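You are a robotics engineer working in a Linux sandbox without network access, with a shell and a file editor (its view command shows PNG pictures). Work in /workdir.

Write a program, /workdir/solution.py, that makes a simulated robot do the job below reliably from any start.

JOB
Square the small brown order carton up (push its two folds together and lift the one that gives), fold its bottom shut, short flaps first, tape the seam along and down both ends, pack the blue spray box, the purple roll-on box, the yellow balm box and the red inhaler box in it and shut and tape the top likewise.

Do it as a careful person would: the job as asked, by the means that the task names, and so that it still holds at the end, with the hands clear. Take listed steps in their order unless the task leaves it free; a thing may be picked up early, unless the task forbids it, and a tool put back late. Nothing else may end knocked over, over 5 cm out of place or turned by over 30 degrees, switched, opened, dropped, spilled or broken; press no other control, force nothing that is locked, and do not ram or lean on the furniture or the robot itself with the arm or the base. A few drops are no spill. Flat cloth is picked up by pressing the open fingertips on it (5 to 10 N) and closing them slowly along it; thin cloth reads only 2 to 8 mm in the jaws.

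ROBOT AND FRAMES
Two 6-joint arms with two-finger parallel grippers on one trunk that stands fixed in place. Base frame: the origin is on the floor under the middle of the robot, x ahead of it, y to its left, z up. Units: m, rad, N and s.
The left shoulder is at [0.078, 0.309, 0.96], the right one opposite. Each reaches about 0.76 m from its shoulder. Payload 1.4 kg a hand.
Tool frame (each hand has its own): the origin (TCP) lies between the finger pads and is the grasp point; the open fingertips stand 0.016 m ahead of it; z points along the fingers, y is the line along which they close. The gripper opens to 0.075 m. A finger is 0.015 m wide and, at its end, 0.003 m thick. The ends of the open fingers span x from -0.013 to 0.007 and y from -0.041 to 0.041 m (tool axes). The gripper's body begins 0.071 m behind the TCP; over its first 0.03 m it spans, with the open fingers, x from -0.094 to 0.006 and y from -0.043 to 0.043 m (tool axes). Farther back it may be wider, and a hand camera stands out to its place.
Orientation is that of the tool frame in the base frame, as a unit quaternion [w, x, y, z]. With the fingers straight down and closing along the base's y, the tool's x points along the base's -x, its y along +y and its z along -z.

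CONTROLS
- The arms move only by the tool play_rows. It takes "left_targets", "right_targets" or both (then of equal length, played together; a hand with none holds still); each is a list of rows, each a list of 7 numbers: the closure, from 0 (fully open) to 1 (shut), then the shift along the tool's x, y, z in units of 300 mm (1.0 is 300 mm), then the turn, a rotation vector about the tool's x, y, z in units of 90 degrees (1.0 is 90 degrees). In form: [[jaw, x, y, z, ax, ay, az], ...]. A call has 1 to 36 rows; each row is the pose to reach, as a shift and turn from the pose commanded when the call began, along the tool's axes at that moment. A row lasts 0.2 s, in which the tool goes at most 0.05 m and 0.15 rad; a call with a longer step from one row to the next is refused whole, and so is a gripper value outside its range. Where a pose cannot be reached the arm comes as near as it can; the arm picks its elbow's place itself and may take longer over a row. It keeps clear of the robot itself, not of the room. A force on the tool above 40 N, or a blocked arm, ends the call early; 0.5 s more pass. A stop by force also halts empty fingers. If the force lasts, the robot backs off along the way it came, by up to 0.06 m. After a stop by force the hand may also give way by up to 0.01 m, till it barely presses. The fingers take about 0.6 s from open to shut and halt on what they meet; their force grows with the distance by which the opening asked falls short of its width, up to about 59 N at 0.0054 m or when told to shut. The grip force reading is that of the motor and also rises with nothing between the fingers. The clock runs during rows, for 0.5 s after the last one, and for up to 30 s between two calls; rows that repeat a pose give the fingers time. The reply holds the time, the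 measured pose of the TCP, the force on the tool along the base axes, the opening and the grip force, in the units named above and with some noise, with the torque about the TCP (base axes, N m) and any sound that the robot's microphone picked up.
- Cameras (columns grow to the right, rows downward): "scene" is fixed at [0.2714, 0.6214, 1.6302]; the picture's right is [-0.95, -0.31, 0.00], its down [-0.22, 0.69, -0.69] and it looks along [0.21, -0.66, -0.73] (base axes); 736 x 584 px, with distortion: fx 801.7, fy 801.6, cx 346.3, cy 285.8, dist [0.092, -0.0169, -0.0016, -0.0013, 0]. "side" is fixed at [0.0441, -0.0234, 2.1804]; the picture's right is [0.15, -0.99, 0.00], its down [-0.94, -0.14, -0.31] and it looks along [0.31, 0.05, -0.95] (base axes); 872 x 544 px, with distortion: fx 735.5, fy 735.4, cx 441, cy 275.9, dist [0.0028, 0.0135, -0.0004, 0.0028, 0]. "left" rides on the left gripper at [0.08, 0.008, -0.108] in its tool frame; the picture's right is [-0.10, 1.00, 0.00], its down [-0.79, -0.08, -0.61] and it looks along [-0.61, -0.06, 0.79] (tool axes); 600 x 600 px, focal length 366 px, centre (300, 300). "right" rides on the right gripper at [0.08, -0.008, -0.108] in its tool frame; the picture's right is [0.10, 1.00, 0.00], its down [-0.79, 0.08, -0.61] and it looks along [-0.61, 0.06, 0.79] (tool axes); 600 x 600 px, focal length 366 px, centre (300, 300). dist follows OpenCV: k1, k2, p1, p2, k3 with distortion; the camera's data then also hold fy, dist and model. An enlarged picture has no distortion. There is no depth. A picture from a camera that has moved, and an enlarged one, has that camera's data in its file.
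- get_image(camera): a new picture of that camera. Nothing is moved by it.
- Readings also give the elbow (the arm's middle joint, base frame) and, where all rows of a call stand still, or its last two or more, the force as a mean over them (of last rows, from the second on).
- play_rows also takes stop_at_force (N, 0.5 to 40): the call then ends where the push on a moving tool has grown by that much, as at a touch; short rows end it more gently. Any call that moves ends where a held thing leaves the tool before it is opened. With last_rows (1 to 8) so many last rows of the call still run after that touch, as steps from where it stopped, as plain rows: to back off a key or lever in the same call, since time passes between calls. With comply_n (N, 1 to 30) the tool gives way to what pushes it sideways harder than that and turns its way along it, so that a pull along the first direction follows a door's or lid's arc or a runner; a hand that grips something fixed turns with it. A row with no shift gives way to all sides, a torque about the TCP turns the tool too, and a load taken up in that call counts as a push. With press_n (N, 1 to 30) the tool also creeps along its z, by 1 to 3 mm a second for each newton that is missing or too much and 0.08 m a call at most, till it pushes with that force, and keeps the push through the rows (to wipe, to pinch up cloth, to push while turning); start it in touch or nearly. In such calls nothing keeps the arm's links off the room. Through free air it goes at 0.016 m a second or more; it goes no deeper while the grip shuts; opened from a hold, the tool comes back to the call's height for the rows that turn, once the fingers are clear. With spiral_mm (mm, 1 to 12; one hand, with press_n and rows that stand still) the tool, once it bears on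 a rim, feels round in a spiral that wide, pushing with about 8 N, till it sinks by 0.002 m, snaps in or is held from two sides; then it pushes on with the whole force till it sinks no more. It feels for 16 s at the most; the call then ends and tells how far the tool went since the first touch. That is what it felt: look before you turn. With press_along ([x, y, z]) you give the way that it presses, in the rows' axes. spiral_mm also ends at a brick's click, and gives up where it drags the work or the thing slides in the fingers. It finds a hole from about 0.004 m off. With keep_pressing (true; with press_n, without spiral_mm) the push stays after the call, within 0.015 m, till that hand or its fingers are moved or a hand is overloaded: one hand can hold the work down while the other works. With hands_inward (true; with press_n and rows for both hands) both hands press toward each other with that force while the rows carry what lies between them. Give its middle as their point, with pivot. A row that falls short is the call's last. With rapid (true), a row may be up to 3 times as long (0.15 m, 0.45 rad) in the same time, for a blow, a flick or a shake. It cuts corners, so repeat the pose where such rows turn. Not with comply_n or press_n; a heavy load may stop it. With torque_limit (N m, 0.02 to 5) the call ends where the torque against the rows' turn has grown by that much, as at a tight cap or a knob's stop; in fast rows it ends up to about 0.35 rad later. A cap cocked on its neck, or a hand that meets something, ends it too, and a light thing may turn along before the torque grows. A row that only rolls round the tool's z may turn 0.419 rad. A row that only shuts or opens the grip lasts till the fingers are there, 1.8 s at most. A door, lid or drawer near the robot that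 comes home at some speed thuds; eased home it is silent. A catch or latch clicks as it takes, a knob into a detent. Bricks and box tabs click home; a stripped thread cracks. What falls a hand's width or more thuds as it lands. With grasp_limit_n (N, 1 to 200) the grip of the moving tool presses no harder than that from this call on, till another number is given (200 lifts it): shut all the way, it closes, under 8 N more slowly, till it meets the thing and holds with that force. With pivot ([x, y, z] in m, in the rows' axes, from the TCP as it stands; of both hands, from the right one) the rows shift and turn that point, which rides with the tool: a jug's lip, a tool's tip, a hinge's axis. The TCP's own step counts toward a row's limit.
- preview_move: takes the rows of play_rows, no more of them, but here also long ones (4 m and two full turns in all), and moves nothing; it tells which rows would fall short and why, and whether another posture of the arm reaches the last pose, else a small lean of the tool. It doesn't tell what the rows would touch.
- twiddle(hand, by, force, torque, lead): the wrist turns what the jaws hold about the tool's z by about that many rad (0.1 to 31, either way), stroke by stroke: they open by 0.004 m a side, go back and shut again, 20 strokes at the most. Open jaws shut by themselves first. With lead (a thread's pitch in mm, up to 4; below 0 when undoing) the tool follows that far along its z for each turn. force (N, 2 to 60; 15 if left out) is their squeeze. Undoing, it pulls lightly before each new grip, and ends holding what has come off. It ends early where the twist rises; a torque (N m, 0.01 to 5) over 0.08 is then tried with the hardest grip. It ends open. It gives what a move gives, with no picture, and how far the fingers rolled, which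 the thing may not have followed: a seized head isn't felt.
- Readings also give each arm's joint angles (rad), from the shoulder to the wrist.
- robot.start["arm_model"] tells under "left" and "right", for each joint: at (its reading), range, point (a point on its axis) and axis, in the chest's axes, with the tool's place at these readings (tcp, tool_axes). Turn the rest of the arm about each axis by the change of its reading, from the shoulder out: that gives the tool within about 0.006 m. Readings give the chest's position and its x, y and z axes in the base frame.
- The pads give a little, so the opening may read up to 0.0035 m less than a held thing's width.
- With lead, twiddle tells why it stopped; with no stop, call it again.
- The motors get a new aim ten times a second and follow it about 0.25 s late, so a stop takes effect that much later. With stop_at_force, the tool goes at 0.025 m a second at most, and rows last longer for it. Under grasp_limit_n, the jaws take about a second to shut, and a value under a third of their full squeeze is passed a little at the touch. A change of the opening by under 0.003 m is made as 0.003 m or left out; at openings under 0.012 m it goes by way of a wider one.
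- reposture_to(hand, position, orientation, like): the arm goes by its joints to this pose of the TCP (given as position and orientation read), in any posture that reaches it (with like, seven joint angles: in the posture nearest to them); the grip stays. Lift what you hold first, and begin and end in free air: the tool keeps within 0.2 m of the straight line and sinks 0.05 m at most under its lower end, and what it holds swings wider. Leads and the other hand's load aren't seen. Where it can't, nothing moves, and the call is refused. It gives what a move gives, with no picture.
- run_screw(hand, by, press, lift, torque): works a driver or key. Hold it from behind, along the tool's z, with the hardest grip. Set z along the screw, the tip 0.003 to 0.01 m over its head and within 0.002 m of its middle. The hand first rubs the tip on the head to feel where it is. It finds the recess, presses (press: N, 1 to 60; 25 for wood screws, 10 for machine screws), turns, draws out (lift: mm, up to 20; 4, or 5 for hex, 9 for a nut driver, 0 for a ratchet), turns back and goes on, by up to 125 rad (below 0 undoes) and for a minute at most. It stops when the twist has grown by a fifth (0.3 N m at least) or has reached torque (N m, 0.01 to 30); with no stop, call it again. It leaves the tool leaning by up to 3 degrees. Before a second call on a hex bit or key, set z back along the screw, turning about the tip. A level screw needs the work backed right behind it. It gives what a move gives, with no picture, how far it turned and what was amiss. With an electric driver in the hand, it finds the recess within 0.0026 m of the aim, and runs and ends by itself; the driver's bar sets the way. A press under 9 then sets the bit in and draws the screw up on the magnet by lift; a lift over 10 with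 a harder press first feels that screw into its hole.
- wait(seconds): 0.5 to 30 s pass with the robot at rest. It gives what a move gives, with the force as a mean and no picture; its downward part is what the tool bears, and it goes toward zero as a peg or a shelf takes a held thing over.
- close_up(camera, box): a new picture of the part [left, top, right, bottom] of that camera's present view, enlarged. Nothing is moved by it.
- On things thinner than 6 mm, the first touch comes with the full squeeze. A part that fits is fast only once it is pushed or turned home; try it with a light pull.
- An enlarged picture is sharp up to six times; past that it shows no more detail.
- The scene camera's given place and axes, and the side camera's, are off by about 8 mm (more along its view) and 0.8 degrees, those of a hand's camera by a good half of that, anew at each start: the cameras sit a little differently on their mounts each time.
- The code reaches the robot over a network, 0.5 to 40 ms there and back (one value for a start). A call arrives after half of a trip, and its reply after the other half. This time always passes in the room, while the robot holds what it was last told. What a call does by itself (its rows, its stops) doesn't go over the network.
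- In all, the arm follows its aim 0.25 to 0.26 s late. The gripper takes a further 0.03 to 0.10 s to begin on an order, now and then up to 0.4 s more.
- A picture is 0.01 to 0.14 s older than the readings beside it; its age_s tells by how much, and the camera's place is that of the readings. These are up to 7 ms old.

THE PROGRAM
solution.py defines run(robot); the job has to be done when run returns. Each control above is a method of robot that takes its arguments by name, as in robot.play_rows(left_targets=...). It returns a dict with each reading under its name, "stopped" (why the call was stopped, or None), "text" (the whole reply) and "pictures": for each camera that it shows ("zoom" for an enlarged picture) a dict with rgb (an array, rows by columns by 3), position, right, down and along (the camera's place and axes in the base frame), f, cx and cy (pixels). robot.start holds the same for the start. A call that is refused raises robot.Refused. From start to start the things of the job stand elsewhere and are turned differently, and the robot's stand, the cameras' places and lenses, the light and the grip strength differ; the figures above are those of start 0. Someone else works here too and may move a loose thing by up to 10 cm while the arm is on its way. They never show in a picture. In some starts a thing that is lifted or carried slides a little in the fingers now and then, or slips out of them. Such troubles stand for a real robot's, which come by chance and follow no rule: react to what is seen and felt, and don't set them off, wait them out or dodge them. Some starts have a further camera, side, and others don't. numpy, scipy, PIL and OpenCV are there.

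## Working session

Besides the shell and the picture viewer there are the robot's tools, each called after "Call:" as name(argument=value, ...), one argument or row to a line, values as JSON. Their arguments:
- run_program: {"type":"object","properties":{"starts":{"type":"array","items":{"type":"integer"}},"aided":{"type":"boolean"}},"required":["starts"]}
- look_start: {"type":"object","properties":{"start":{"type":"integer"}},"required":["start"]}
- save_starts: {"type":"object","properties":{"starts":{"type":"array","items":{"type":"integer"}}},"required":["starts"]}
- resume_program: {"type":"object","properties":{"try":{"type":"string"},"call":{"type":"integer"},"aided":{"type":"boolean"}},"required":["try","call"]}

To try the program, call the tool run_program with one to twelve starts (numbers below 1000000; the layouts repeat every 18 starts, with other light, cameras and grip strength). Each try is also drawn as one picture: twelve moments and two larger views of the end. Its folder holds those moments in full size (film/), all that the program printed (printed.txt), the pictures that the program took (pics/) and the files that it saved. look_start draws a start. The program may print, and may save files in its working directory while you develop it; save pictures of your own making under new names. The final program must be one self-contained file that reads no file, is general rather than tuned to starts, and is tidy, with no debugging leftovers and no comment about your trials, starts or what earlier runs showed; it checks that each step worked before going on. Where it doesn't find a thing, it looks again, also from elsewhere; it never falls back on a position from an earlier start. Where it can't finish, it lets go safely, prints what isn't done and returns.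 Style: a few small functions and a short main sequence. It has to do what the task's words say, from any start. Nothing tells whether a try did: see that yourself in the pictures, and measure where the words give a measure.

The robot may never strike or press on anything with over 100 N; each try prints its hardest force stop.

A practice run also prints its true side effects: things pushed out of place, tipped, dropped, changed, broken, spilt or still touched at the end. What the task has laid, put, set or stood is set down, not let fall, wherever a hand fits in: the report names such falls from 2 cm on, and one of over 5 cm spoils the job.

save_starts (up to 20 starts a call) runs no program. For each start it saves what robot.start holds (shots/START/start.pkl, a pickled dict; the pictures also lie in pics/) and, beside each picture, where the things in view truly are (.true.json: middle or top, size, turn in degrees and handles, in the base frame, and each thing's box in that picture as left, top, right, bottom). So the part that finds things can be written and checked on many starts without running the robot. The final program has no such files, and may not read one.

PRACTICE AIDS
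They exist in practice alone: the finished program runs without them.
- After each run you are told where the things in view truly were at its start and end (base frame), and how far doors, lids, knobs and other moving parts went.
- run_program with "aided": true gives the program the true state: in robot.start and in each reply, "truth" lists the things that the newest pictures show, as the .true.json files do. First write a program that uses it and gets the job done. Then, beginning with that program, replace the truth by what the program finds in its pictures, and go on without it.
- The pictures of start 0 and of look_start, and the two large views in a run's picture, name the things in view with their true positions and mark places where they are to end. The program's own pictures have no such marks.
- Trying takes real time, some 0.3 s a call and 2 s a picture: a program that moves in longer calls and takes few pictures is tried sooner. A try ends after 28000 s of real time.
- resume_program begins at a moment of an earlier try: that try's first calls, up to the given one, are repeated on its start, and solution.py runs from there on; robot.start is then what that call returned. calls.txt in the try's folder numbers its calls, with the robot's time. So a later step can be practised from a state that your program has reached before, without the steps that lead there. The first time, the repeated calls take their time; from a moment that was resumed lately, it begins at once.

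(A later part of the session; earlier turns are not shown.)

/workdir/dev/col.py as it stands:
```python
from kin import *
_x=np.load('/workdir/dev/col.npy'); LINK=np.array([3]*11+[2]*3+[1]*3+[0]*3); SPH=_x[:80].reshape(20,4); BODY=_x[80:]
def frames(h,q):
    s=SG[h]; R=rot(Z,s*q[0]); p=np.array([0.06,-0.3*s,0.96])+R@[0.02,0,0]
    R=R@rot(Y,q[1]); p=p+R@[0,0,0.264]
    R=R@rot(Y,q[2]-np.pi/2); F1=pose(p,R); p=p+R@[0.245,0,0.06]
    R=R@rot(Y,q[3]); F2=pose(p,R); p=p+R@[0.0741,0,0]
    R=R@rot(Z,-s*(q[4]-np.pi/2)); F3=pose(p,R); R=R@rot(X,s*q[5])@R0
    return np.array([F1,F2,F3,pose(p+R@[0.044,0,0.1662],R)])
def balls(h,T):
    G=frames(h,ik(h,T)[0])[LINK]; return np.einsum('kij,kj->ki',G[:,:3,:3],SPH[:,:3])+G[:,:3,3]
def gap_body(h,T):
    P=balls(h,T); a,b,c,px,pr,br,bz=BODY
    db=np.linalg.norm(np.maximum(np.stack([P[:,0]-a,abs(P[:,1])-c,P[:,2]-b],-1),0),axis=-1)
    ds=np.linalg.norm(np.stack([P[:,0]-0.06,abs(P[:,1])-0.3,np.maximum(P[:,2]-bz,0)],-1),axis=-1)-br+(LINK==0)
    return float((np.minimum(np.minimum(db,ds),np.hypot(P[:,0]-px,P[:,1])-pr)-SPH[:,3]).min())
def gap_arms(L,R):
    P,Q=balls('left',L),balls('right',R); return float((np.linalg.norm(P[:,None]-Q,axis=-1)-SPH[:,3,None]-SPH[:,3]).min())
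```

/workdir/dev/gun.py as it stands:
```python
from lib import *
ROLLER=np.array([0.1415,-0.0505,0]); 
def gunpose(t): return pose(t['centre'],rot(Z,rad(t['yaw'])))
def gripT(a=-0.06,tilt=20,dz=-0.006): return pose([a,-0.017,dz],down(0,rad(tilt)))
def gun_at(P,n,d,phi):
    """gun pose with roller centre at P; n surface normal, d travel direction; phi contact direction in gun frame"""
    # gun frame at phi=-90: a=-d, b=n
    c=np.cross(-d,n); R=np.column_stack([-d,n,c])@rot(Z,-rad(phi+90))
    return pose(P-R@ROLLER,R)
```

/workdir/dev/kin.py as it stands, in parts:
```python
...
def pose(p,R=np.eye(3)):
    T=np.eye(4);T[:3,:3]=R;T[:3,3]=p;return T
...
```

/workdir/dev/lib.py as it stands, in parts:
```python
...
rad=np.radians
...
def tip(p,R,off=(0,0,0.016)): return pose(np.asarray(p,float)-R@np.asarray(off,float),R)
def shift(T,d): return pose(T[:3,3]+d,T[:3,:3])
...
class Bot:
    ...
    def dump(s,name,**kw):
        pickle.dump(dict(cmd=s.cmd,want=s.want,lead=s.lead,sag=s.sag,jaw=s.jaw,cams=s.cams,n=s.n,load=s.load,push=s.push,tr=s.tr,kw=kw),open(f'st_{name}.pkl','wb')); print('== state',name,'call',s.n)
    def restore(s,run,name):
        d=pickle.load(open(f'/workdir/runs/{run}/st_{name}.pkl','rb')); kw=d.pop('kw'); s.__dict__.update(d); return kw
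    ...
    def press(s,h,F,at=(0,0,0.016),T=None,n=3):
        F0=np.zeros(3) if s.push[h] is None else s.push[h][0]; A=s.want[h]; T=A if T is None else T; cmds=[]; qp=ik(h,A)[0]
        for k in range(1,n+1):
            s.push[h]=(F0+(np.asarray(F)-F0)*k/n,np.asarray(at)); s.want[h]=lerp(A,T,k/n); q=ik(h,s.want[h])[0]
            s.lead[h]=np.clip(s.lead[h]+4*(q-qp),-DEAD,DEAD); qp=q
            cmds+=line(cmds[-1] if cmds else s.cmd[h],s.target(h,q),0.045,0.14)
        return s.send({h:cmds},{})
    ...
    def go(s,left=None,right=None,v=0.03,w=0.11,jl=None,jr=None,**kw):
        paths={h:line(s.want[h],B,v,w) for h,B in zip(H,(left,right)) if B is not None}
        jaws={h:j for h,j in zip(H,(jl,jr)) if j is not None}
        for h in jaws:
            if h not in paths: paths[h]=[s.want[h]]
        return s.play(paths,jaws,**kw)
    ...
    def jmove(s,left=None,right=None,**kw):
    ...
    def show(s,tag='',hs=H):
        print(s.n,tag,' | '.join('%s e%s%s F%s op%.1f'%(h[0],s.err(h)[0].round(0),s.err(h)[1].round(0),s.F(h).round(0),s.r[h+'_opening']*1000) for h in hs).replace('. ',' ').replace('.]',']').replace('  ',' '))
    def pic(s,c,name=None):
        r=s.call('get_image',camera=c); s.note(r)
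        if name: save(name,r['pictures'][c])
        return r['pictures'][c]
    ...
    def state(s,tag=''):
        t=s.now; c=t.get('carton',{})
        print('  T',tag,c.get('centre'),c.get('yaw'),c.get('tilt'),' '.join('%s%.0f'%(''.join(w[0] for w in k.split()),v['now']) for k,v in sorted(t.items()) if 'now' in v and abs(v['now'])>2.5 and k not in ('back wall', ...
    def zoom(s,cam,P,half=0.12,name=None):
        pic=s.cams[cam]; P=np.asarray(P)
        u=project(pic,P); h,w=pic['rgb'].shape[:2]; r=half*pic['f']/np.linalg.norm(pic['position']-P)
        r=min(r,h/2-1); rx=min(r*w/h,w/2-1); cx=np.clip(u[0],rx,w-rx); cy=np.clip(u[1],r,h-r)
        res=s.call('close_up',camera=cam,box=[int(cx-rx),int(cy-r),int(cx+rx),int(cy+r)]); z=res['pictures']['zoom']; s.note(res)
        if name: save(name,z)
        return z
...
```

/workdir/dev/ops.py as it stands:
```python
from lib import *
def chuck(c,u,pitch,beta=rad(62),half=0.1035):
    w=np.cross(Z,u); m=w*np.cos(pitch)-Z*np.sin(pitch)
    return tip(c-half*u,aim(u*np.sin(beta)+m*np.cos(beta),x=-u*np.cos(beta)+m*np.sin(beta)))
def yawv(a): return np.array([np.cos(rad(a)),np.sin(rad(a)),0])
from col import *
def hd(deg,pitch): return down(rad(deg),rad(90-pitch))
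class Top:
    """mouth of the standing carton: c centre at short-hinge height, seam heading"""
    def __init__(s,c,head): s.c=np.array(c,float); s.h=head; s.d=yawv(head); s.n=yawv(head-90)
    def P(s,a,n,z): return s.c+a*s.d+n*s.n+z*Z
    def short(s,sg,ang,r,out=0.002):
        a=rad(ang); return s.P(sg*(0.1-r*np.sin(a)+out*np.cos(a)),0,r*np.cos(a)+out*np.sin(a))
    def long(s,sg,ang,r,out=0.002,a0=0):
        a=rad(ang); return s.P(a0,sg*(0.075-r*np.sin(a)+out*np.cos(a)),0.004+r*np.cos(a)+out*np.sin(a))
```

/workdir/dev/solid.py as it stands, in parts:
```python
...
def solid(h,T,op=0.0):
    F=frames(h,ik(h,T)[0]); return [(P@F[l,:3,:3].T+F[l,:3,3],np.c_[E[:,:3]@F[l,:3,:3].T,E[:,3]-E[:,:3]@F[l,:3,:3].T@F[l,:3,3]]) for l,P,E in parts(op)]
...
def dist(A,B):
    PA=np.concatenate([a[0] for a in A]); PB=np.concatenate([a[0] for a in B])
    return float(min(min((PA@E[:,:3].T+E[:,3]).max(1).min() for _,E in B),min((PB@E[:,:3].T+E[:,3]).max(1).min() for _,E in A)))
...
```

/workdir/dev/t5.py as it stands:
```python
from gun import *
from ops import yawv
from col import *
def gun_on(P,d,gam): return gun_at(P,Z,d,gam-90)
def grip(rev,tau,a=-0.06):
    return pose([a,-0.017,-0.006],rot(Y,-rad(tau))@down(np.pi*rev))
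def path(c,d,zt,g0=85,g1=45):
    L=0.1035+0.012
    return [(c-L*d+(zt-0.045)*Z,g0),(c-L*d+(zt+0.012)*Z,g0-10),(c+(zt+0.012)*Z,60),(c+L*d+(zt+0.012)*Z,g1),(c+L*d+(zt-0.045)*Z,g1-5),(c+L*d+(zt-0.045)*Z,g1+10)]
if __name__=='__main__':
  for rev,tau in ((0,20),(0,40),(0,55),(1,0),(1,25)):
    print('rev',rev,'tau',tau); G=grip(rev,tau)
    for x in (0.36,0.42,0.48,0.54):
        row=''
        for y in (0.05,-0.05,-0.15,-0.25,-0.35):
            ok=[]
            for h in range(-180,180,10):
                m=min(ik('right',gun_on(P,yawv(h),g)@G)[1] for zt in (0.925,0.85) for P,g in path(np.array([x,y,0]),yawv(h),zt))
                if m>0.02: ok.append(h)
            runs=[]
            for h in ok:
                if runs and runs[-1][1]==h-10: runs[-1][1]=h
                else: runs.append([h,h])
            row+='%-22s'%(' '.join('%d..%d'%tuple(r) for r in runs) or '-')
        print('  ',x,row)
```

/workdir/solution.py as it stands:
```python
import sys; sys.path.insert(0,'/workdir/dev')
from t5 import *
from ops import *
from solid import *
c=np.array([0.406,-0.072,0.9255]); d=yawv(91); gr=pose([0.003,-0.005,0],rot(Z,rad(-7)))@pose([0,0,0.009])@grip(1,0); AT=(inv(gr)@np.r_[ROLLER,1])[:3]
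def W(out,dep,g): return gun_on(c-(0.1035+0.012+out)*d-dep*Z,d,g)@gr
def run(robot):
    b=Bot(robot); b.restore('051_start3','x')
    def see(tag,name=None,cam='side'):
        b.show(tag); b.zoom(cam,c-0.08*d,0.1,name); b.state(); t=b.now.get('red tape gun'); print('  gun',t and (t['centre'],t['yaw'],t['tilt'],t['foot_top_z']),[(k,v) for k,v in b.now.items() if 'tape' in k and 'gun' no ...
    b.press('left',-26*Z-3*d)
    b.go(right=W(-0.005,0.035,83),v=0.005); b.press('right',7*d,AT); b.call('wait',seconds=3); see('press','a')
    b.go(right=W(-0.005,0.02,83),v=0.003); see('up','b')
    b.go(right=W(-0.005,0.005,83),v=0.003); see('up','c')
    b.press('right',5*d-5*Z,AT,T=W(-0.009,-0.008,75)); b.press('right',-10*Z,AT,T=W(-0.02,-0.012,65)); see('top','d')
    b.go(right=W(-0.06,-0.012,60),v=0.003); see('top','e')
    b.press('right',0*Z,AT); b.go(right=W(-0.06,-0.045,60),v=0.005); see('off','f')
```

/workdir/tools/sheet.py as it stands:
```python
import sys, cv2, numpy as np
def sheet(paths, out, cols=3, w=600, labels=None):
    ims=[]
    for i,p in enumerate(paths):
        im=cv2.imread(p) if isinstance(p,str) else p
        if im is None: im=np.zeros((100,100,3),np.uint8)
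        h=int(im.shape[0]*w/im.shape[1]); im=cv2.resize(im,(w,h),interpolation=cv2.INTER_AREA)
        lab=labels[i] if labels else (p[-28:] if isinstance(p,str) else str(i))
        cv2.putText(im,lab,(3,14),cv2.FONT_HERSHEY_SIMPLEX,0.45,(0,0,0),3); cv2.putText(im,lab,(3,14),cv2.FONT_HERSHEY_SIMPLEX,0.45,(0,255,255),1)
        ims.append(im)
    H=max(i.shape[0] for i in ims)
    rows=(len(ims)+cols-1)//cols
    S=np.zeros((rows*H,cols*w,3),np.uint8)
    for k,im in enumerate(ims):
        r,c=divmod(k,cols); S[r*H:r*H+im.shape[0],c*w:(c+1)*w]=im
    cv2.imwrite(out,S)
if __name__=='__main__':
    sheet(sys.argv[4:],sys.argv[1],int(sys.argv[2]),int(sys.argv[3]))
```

View /workdir/v/a.png

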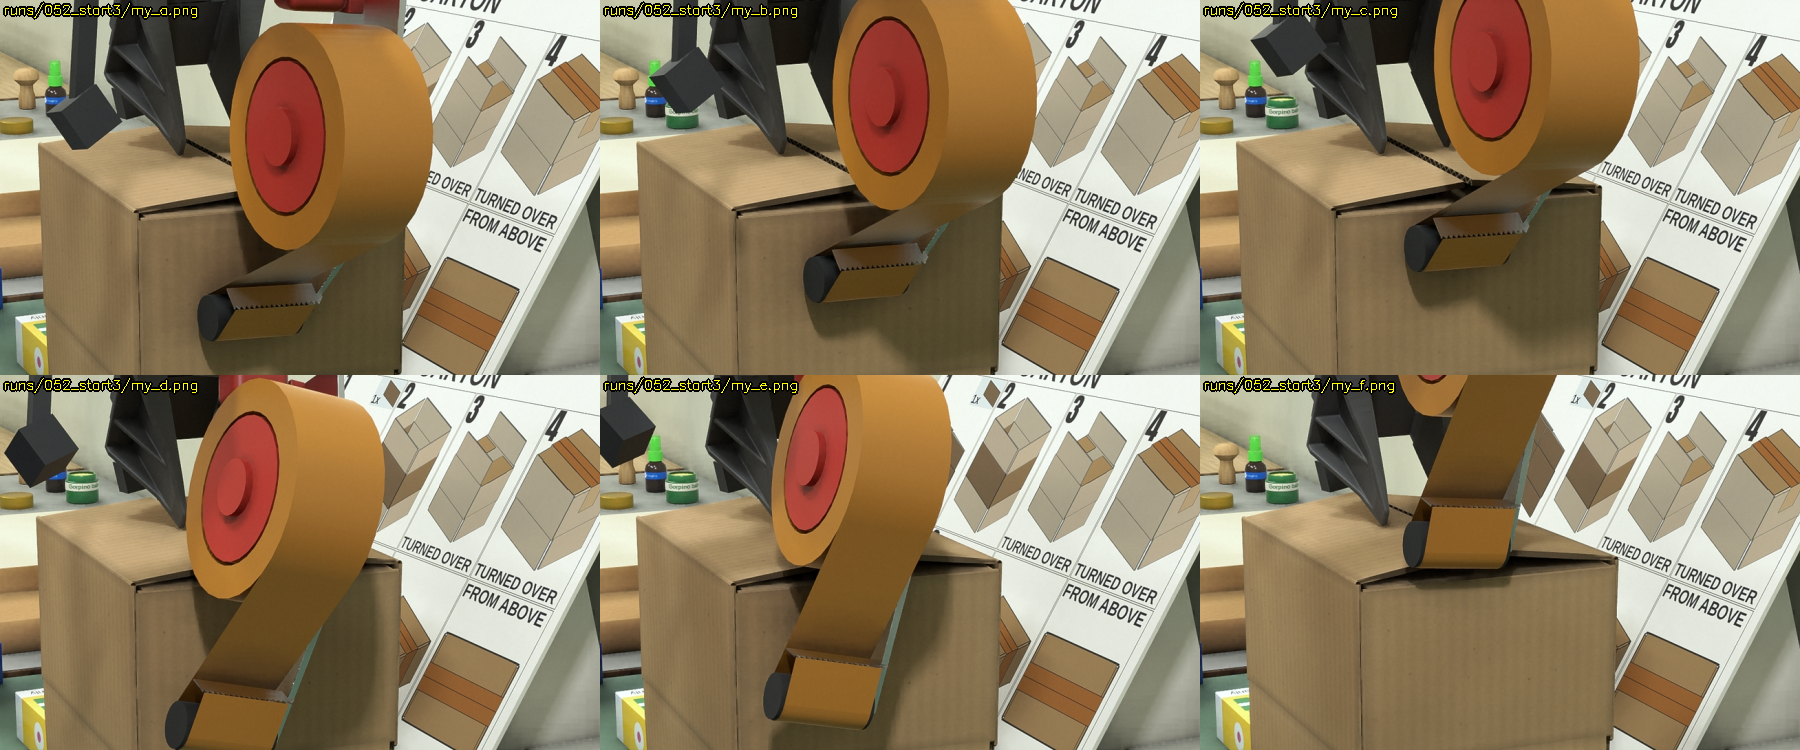

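```bash
cd /workdir; sed -i "s/    b.press('left',-26\*Z-3\*d)/    b.press('left',-20*Z-4*d)/; s/b.press('right',7\*d,AT)/b.press('right',6*d,AT)/" solution.py
```

```text
(no output)
```

Call:
resume_program(
  try="051_start3",
  call=287,
  aided=true,
)

```text
start 3: the program ran to its end; ended at 759 s after 17 calls; force stops 0; side effects: order carton back bottom is still touched; order carton front bottom is still touched; order gun is still touched; picture: runs/053_start3/film.png
truly, at the start (base frame, m): small brown order carton middle [0.395, -0.147, 0.742], turned -108.0 degrees; blue spray box middle [0.285, 0.301, 0.757], turned 43.0 degrees; small brown order carton inside top [0.35, -0.133, 0.818], turned -108.0 degrees; purple roll-on box middle [0.448, 0.285, 0.757], turned -118.0 degrees; yellow balm box middle [0.401, 0.141, 0.757], turned 2.0 degrees; red inhaler box middle [0.385, 0.06, 0.781], turned 4.0 degrees; small brown order carton left bottom flap middle [0.319, -0.097, 0.748], turned to 0.0 degrees (shut 90.0, open 0.0); small brown order carton front bottom flap middle [0.308, -0.12, 0.742], turned to 0.0 degrees (shut 90.0, open 0.0); small brown order carton left wall middle [0.403, -0.124, 0.748], turned to 2.0 degrees (shut 90.0, open 0.0); small brown order carton back bottom flap middle [0.262, -0.262, 0.751], turned to 0.0 degrees (shut 90.0, open 0.0); small brown order carton right bottom flap middle [0.258, -0.287, 0.744], turned to -0.0 degrees (shut 90.0, open 0.0); small brown order carton back wall middle [0.349, -0.29, 0.751], turned to 178.0 degrees (shut 90.0, open 0.0); small brown order carton left top flap middle [0.486, -0.15, 0.748], turned to 0.0 degrees (shut 90.0, open 0.0); small brown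 order carton front top flap middle [0.482, -0.175, 0.742], turned to 0.0 degrees (shut 90.0, open 0.0); small brown order carton right wall middle [0.342, -0.314, 0.744], turned to 2.0 degrees (shut 90.0, open 0.0); carton leaflet middle [0.638, 0.12, 0.873], turned -90.0 degrees
truly, at the end (base frame, m): small brown order carton middle [0.482, -0.071, 0.869], turned 91.0 degrees; blue spray box middle [0.285, 0.301, 0.757], turned 43.0 degrees; small brown order carton inside top [0.406, -0.073, 0.916], turned 91.0 degrees; purple roll-on box middle [0.448, 0.285, 0.757], turned -118.0 degrees; yellow balm box middle [0.401, 0.142, 0.757], turned 2.0 degrees; red inhaler box middle [0.442, 0.303, 0.816], turned 50.0 degrees; small brown order carton right bottom flap middle [0.403, -0.007, 0.918], turned to 90.0 degrees (shut 90.0, open 0.0); small brown order carton back bottom flap middle [0.367, -0.069, 0.922], turned to 90.3 degrees (shut 90.0, open 0.0); small brown order carton front bottom flap middle [0.444, -0.072, 0.922], turned to 90.3 degrees (shut 90.0, open 0.0); red tape gun middle [0.407, -0.11, 1.122], turned -87.0 degrees; small brown order carton right wall middle [0.404, 0.032, 0.869], turned to 88.1 degrees (shut 90.0, open 0.0); small brown order carton back wall middle [0.329, -0.069, 0.869], turned to 91.9 degrees (shut 90.0, open 0.0); small brown order carton left bottom flap middle [0.408, -0.134, 0.918], turned to 90.0 degrees (shut 90.0, open 0.0); small brown order carton left wall middle [0.407, -0.172, 0.869], turned to 88.1 degrees (shut 90.0, open 0.0); small brown order carton back top flap middle [0.33, -0.069, 0.778], turned to 2.7 degrees (shut 90.0, open 0.0); small brown order carton front top flap middle [0.48, -0.072,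 0.778], turned to 3.5 degrees (shut 90.0, open 0.0)
truly, parts that move: small brown order carton left bottom flap turns from 90 (shut) to 0 (open) degrees: 0 at the start, 0 to 90 on the way, 90 at the end; small brown order carton front bottom flap turns from 90 (shut) to 0 (open) degrees: 0 at the start, 0 to 90.3 on the way, 90.3 at the end; small brown order carton left wall turns from 90 (shut) to 0 (open) degrees: 2 at the start, 2 to 88.2 on the way, 88.1 at the end; small brown order carton back bottom flap turns from 90 (shut) to 0 (open) degrees: 0 at the start, 0 to 90.3 on the way, 90.3 at the end; small brown order carton right bottom flap turns from 90 (shut) to 0 (open) degrees: -0 at the start, -0 to 90 on the way, 90 at the end; small brown order carton back wall turns from 90 (shut) to 0 (open) degrees: 178 at the start, 91.8 to 178 on the way, 91.9 at the end; small brown order carton left top flap turns from 90 (shut) to 0 (open) degrees: 0 at the start, 0 to 0 on the way, 0 at the end; small brown order carton front top flap turns from 90 (shut) to 0 (open) degrees: 0 at the start, 0 to 3.5 on the way, 3.5 at the end
   NOTE 290 ['heard: rip']
291 press l e[ 2 -3 -0][ 0 -0 -0] F[-2 1 16] op39.6 | r e[-2 2 -1][ 1 -1 1] F[-4 -9 -8] op21.8
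  T  [0.482, -0.072, 0.869] 91.0 90 bbf90 btf3 fbf90 ftf3 lbf90 lw88 rbf90 rw88
  gun ([0.407, -0.22, 1.029], -88.0, 90, [0.869, 1.189]) []
   NOTE 293 ['heard: rip']
293 up l e[ 2 -3 -0][ 0 -1 -0] F[-1 1 16] op39.6 | r e[-4 0 2][ 1 -1 1] F[ 1 -5 -10] op21.8
  T  [0.482, -0.071, 0.869] 91.0 90 bbf90 btf3 fbf90 ftf3 lbf90 lw88 rbf90 rw88
  gun ([0.406, -0.22, 1.046], -80.0, 91, [0.886, 1.206]) []
   NOTE 295 ['heard: rip']
295 up l e[ 2 -3 -0][ 0 -1 -0] F[-1 1 16] op39.6 | r e[-4 -0 4][ 1 -2 0] F[ 0 -4 -10] op21.8
  T  [0.482, -0.071, 0.869] 91.0 90 bbf90 btf3 fbf90 ftf3 lbf90 lw88 rbf90 rw88
  gun ([0.406, -0.22, 1.063], -77.0, 91, [0.903, 1.223]) []
   NOTE 297 ['heard: rip']
   NOTE 298 ['heard: snap']
298 top l e[ 2 -4 -0][ 0 -1 -0] F[-2 0 16] op39.6 | r e[ -6 -7 -57][-5 8 -0] F[-2 -6 -7] op21.8
  T  [0.482, -0.072, 0.869] 91.0 90 bbf90 btf3 fbf90 ftf3 lbf90 lw88 rbf90 rw88
  gun ([0.398, -0.167, 1.033], -102.0, 82, [0.867, 1.199]) []
300 top l e[ 2 -4 -0][ 0 -1 -0] F[-2 0 15] op39.6 | r e[ -4 -27 -51][-10  7 -5] F[ -1 -10 -5] op21.8
  T  [0.482, -0.071, 0.869] 91.0 90 bbf90 btf3 fbf90 ftf4 lbf90 lw88 rbf90 rw88
  gun ([0.398, -0.136, 1.043], -100.0, 84, [0.884, 1.202]) []
303 off l e[ 2 -4 -0][ 0 -1 -0] F[-1 0 16] op39.6 | r e[-3 -9 5][-0 -1 -2] F[ 1 -0 -8] op21.8
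  T  [0.482, -0.071, 0.869] 91.0 90 bbf90 btf3 fbf90 ftf4 lbf90 lw88 rbf90 rw88
  gun ([0.407, -0.11, 1.122], -87.0, 91, [0.958, 1.286]) []
```

```bash
cd /workdir; R=runs/053_start3; python3 tools/sheet.py v/a.png 3 600 $R/my_a.png $R/my_b.png $R/my_c.png $R/my_d.png $R/my_e.png $R/my_f.png
```

```text
(no output)
```

View /workdir/v/a.png

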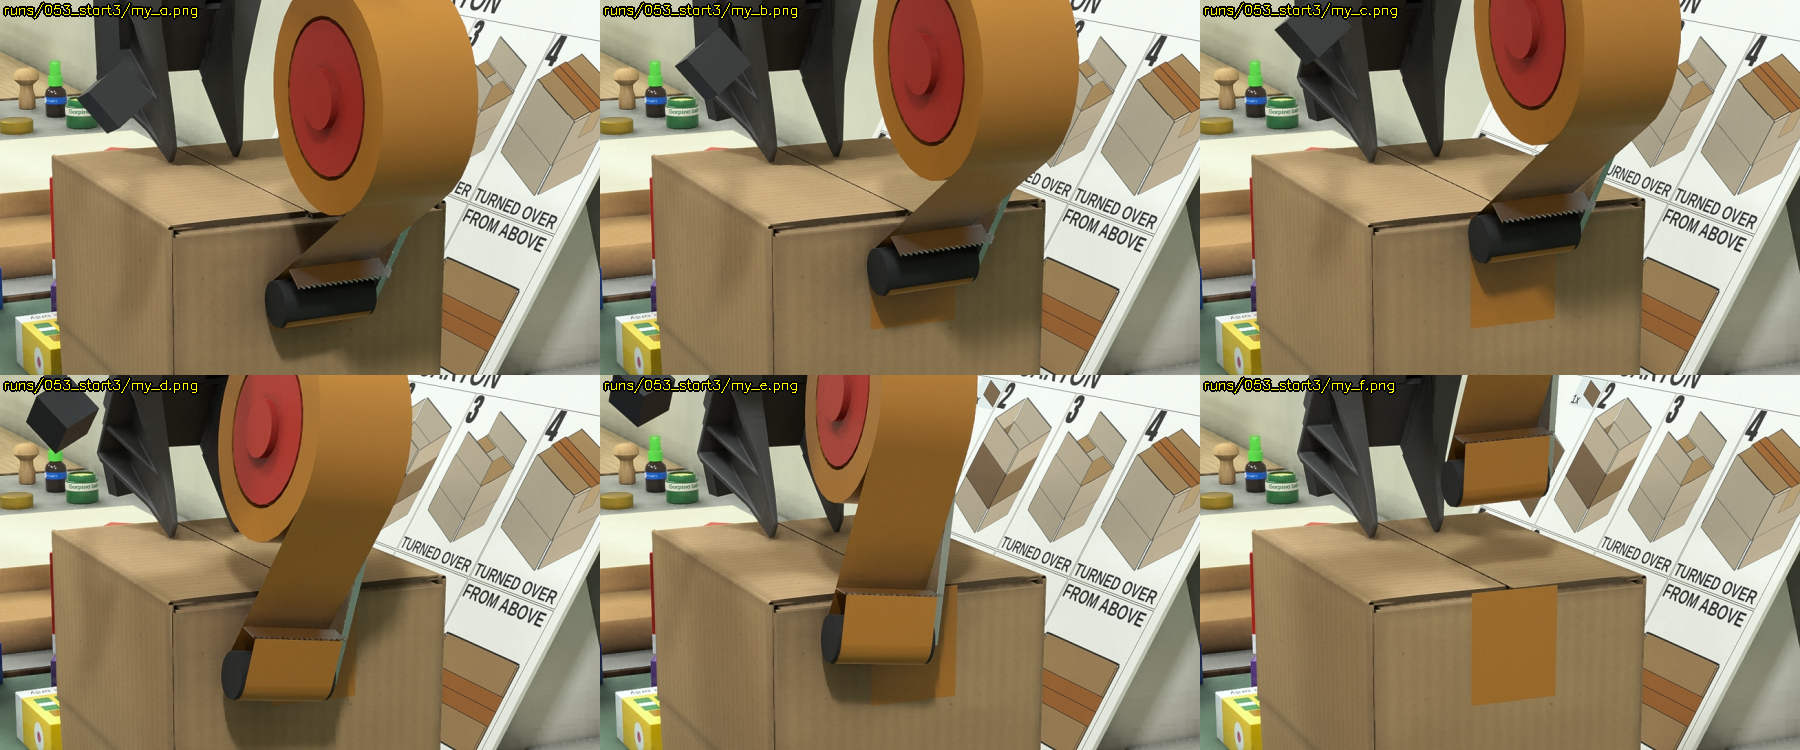

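```bash
cd /workdir
cat > solution.py <<'EOF'
import sys; sys.path.insert(0,'/workdir/dev')
from t5 import *
from ops import *
from solid import *
c=np.array([0.406,-0.072,0.9255]); d=yawv(91); gr=pose([0.009,-0.005,0],rot(Z,rad(-6)))@pose([0,0,0.004])@grip(1,0); AT=(inv(gr)@np.r_[ROLLER,1])[:3]
def W(a,z,g): return gun_on(c+a*d+z*Z,d,g)@gr
E=0.1155
def run(robot):
    b=Bot(robot); b.restore('051_start3','x')
    def see(tag,name=None,cam='side'):
        b.show(tag); b.zoom(cam,c,0.12,name); t=b.now.get('red tape gun'); b.state(str(t and (t['centre'],t['foot_top_z'])))
    b.press('left',-20*Z-4*d)
    b.go(right=W(-E,-0.04,83),v=0.005); b.press('right',6*d,AT); see('press')
    b.go(right=W(-E,0.0,83),v=0.004); see('up')
    b.press('right',3*d,AT,T=W(-E+0.004,0.012,83)); see('edge','a'); b.press('right',-3*Z+2*d,AT,T=W(-0.085,0.014,80)); see('top','b')
    b.press('right',-7*Z+2*d,AT,T=W(-0.06,0.012,80),n=4); b.go(right=W(0.0,0.012,80),v=0.005); see('mid','c'); b.dump('x')
    b.press('left',0*Z); T=b.want['left']; b.go(left=[shift(T,0.03*Z+0.02*d),shift(T,0.06*Z+0.12*d)]); b.jmove(left=pose([0.42,0.4,1.05],hd(0,60))); see('left off')
    b.go(right=W(0.085,0.012,45),v=0.005,w=0.04); see('end','d'); b.dump('y')
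    b.press('right',-2*Z,AT,T=W(0.105,0.01,42)); see('corner'); b.press('right',-1*Z,AT,T=W(E,-0.005,40)); see('over','e','scene')
    b.go(right=W(E-0.003,-0.045,40),v=0.003); see('down','f','scene')
    b.go(right=W(E+0.05,-0.045,40),v=0.005); see('away','g','scene'); b.pic('left','l')
if __name__=='__main__':
    L=tip(c+0.05*d,hd(-88,35))
    for a,z,g in ((-E,-.04,83),(0,.012,80),(.085,.012,45),(E,-.045,40),(E+.05,-.045,40)):
        T=W(a,z,g); print(round(ik('right',T)[1],2),round(gap_body('right',T),3),round(dist(solid('left',L,0.04),solid('right',T,0.02)),3),round(dist(solid('left',pose([0.42,0.4,1.05],hd(0,60)),0.04),solid('right',T,0.02)),3))
EOF
python3 solution.py
```

```text
0.48 0.138 0.107 0.386
0.66 0.205 0.053 0.254
0.36 0.126 -0.035 0.098
0.32 0.132 -0.001 0.072
0.24 0.114 0.012 0.048
```

```bash
cd /workdir; echo ------; cat solution.py
```

```text
------
import sys; sys.path.insert(0,'/workdir/dev')
from t5 import *
from ops import *
from solid import *
c=np.array([0.406,-0.072,0.9255]); d=yawv(91); gr=pose([0.009,-0.005,0],rot(Z,rad(-6)))@pose([0,0,0.004])@grip(1,0); AT=(inv(gr)@np.r_[ROLLER,1])[:3]
def W(a,z,g): return gun_on(c+a*d+z*Z,d,g)@gr
E=0.1155
def run(robot):
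    b=Bot(robot); b.restore('051_start3','x')
    def see(tag,name=None,cam='side'):
        b.show(tag); b.zoom(cam,c,0.12,name); t=b.now.get('red tape gun'); b.state(str(t and (t['centre'],t['foot_top_z'])))
    b.press('left',-20*Z-4*d)
    b.go(right=W(-E,-0.04,83),v=0.005); b.press('right',6*d,AT); see('press')
    b.go(right=W(-E,0.0,83),v=0.004); see('up')
    b.press('right',3*d,AT,T=W(-E+0.004,0.012,83)); see('edge','a'); b.press('right',-3*Z+2*d,AT,T=W(-0.085,0.014,80)); see('top','b')
    b.press('right',-7*Z+2*d,AT,T=W(-0.06,0.012,80),n=4); b.go(right=W(0.0,0.012,80),v=0.005); see('mid','c'); b.dump('x')
    b.press('left',0*Z); T=b.want['left']; b.go(left=[shift(T,0.03*Z+0.02*d),shift(T,0.06*Z+0.12*d)]); b.jmove(left=pose([0.42,0.4,1.05],hd(0,60))); see('left off')
    b.go(right=W(0.085,0.012,45),v=0.005,w=0.04); see('end','d'); b.dump('y')
    b.press('right',-2*Z,AT,T=W(0.105,0.01,42)); see('corner'); b.press('right',-1*Z,AT,T=W(E,-0.005,40)); see('over','e','scene')
    b.go(right=W(E-0.003,-0.045,40),v=0.003); see('down','f','scene')
    b.go(right=W(E+0.05,-0.045,40),v=0.005); see('away','g','scene'); b.pic('left','l')
if __name__=='__main__':
    L=tip(c+0.05*d,hd(-88,35))
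    for a,z,g in ((-E,-.04,83),(0,.012,80),(.085,.012,45),(E,-.045,40),(E+.05,-.045,40)):
        T=W(a,z,g); print(round(ik('right',T)[1],2),round(gap_body('right',T),3),round(dist(solid('left',L,0.04),solid('right',T,0.02)),3),round(dist(solid('left',pose([0.42,0.4,1.05],hd(0,60)),0.04),solid('right',T,0.02)),3))
```

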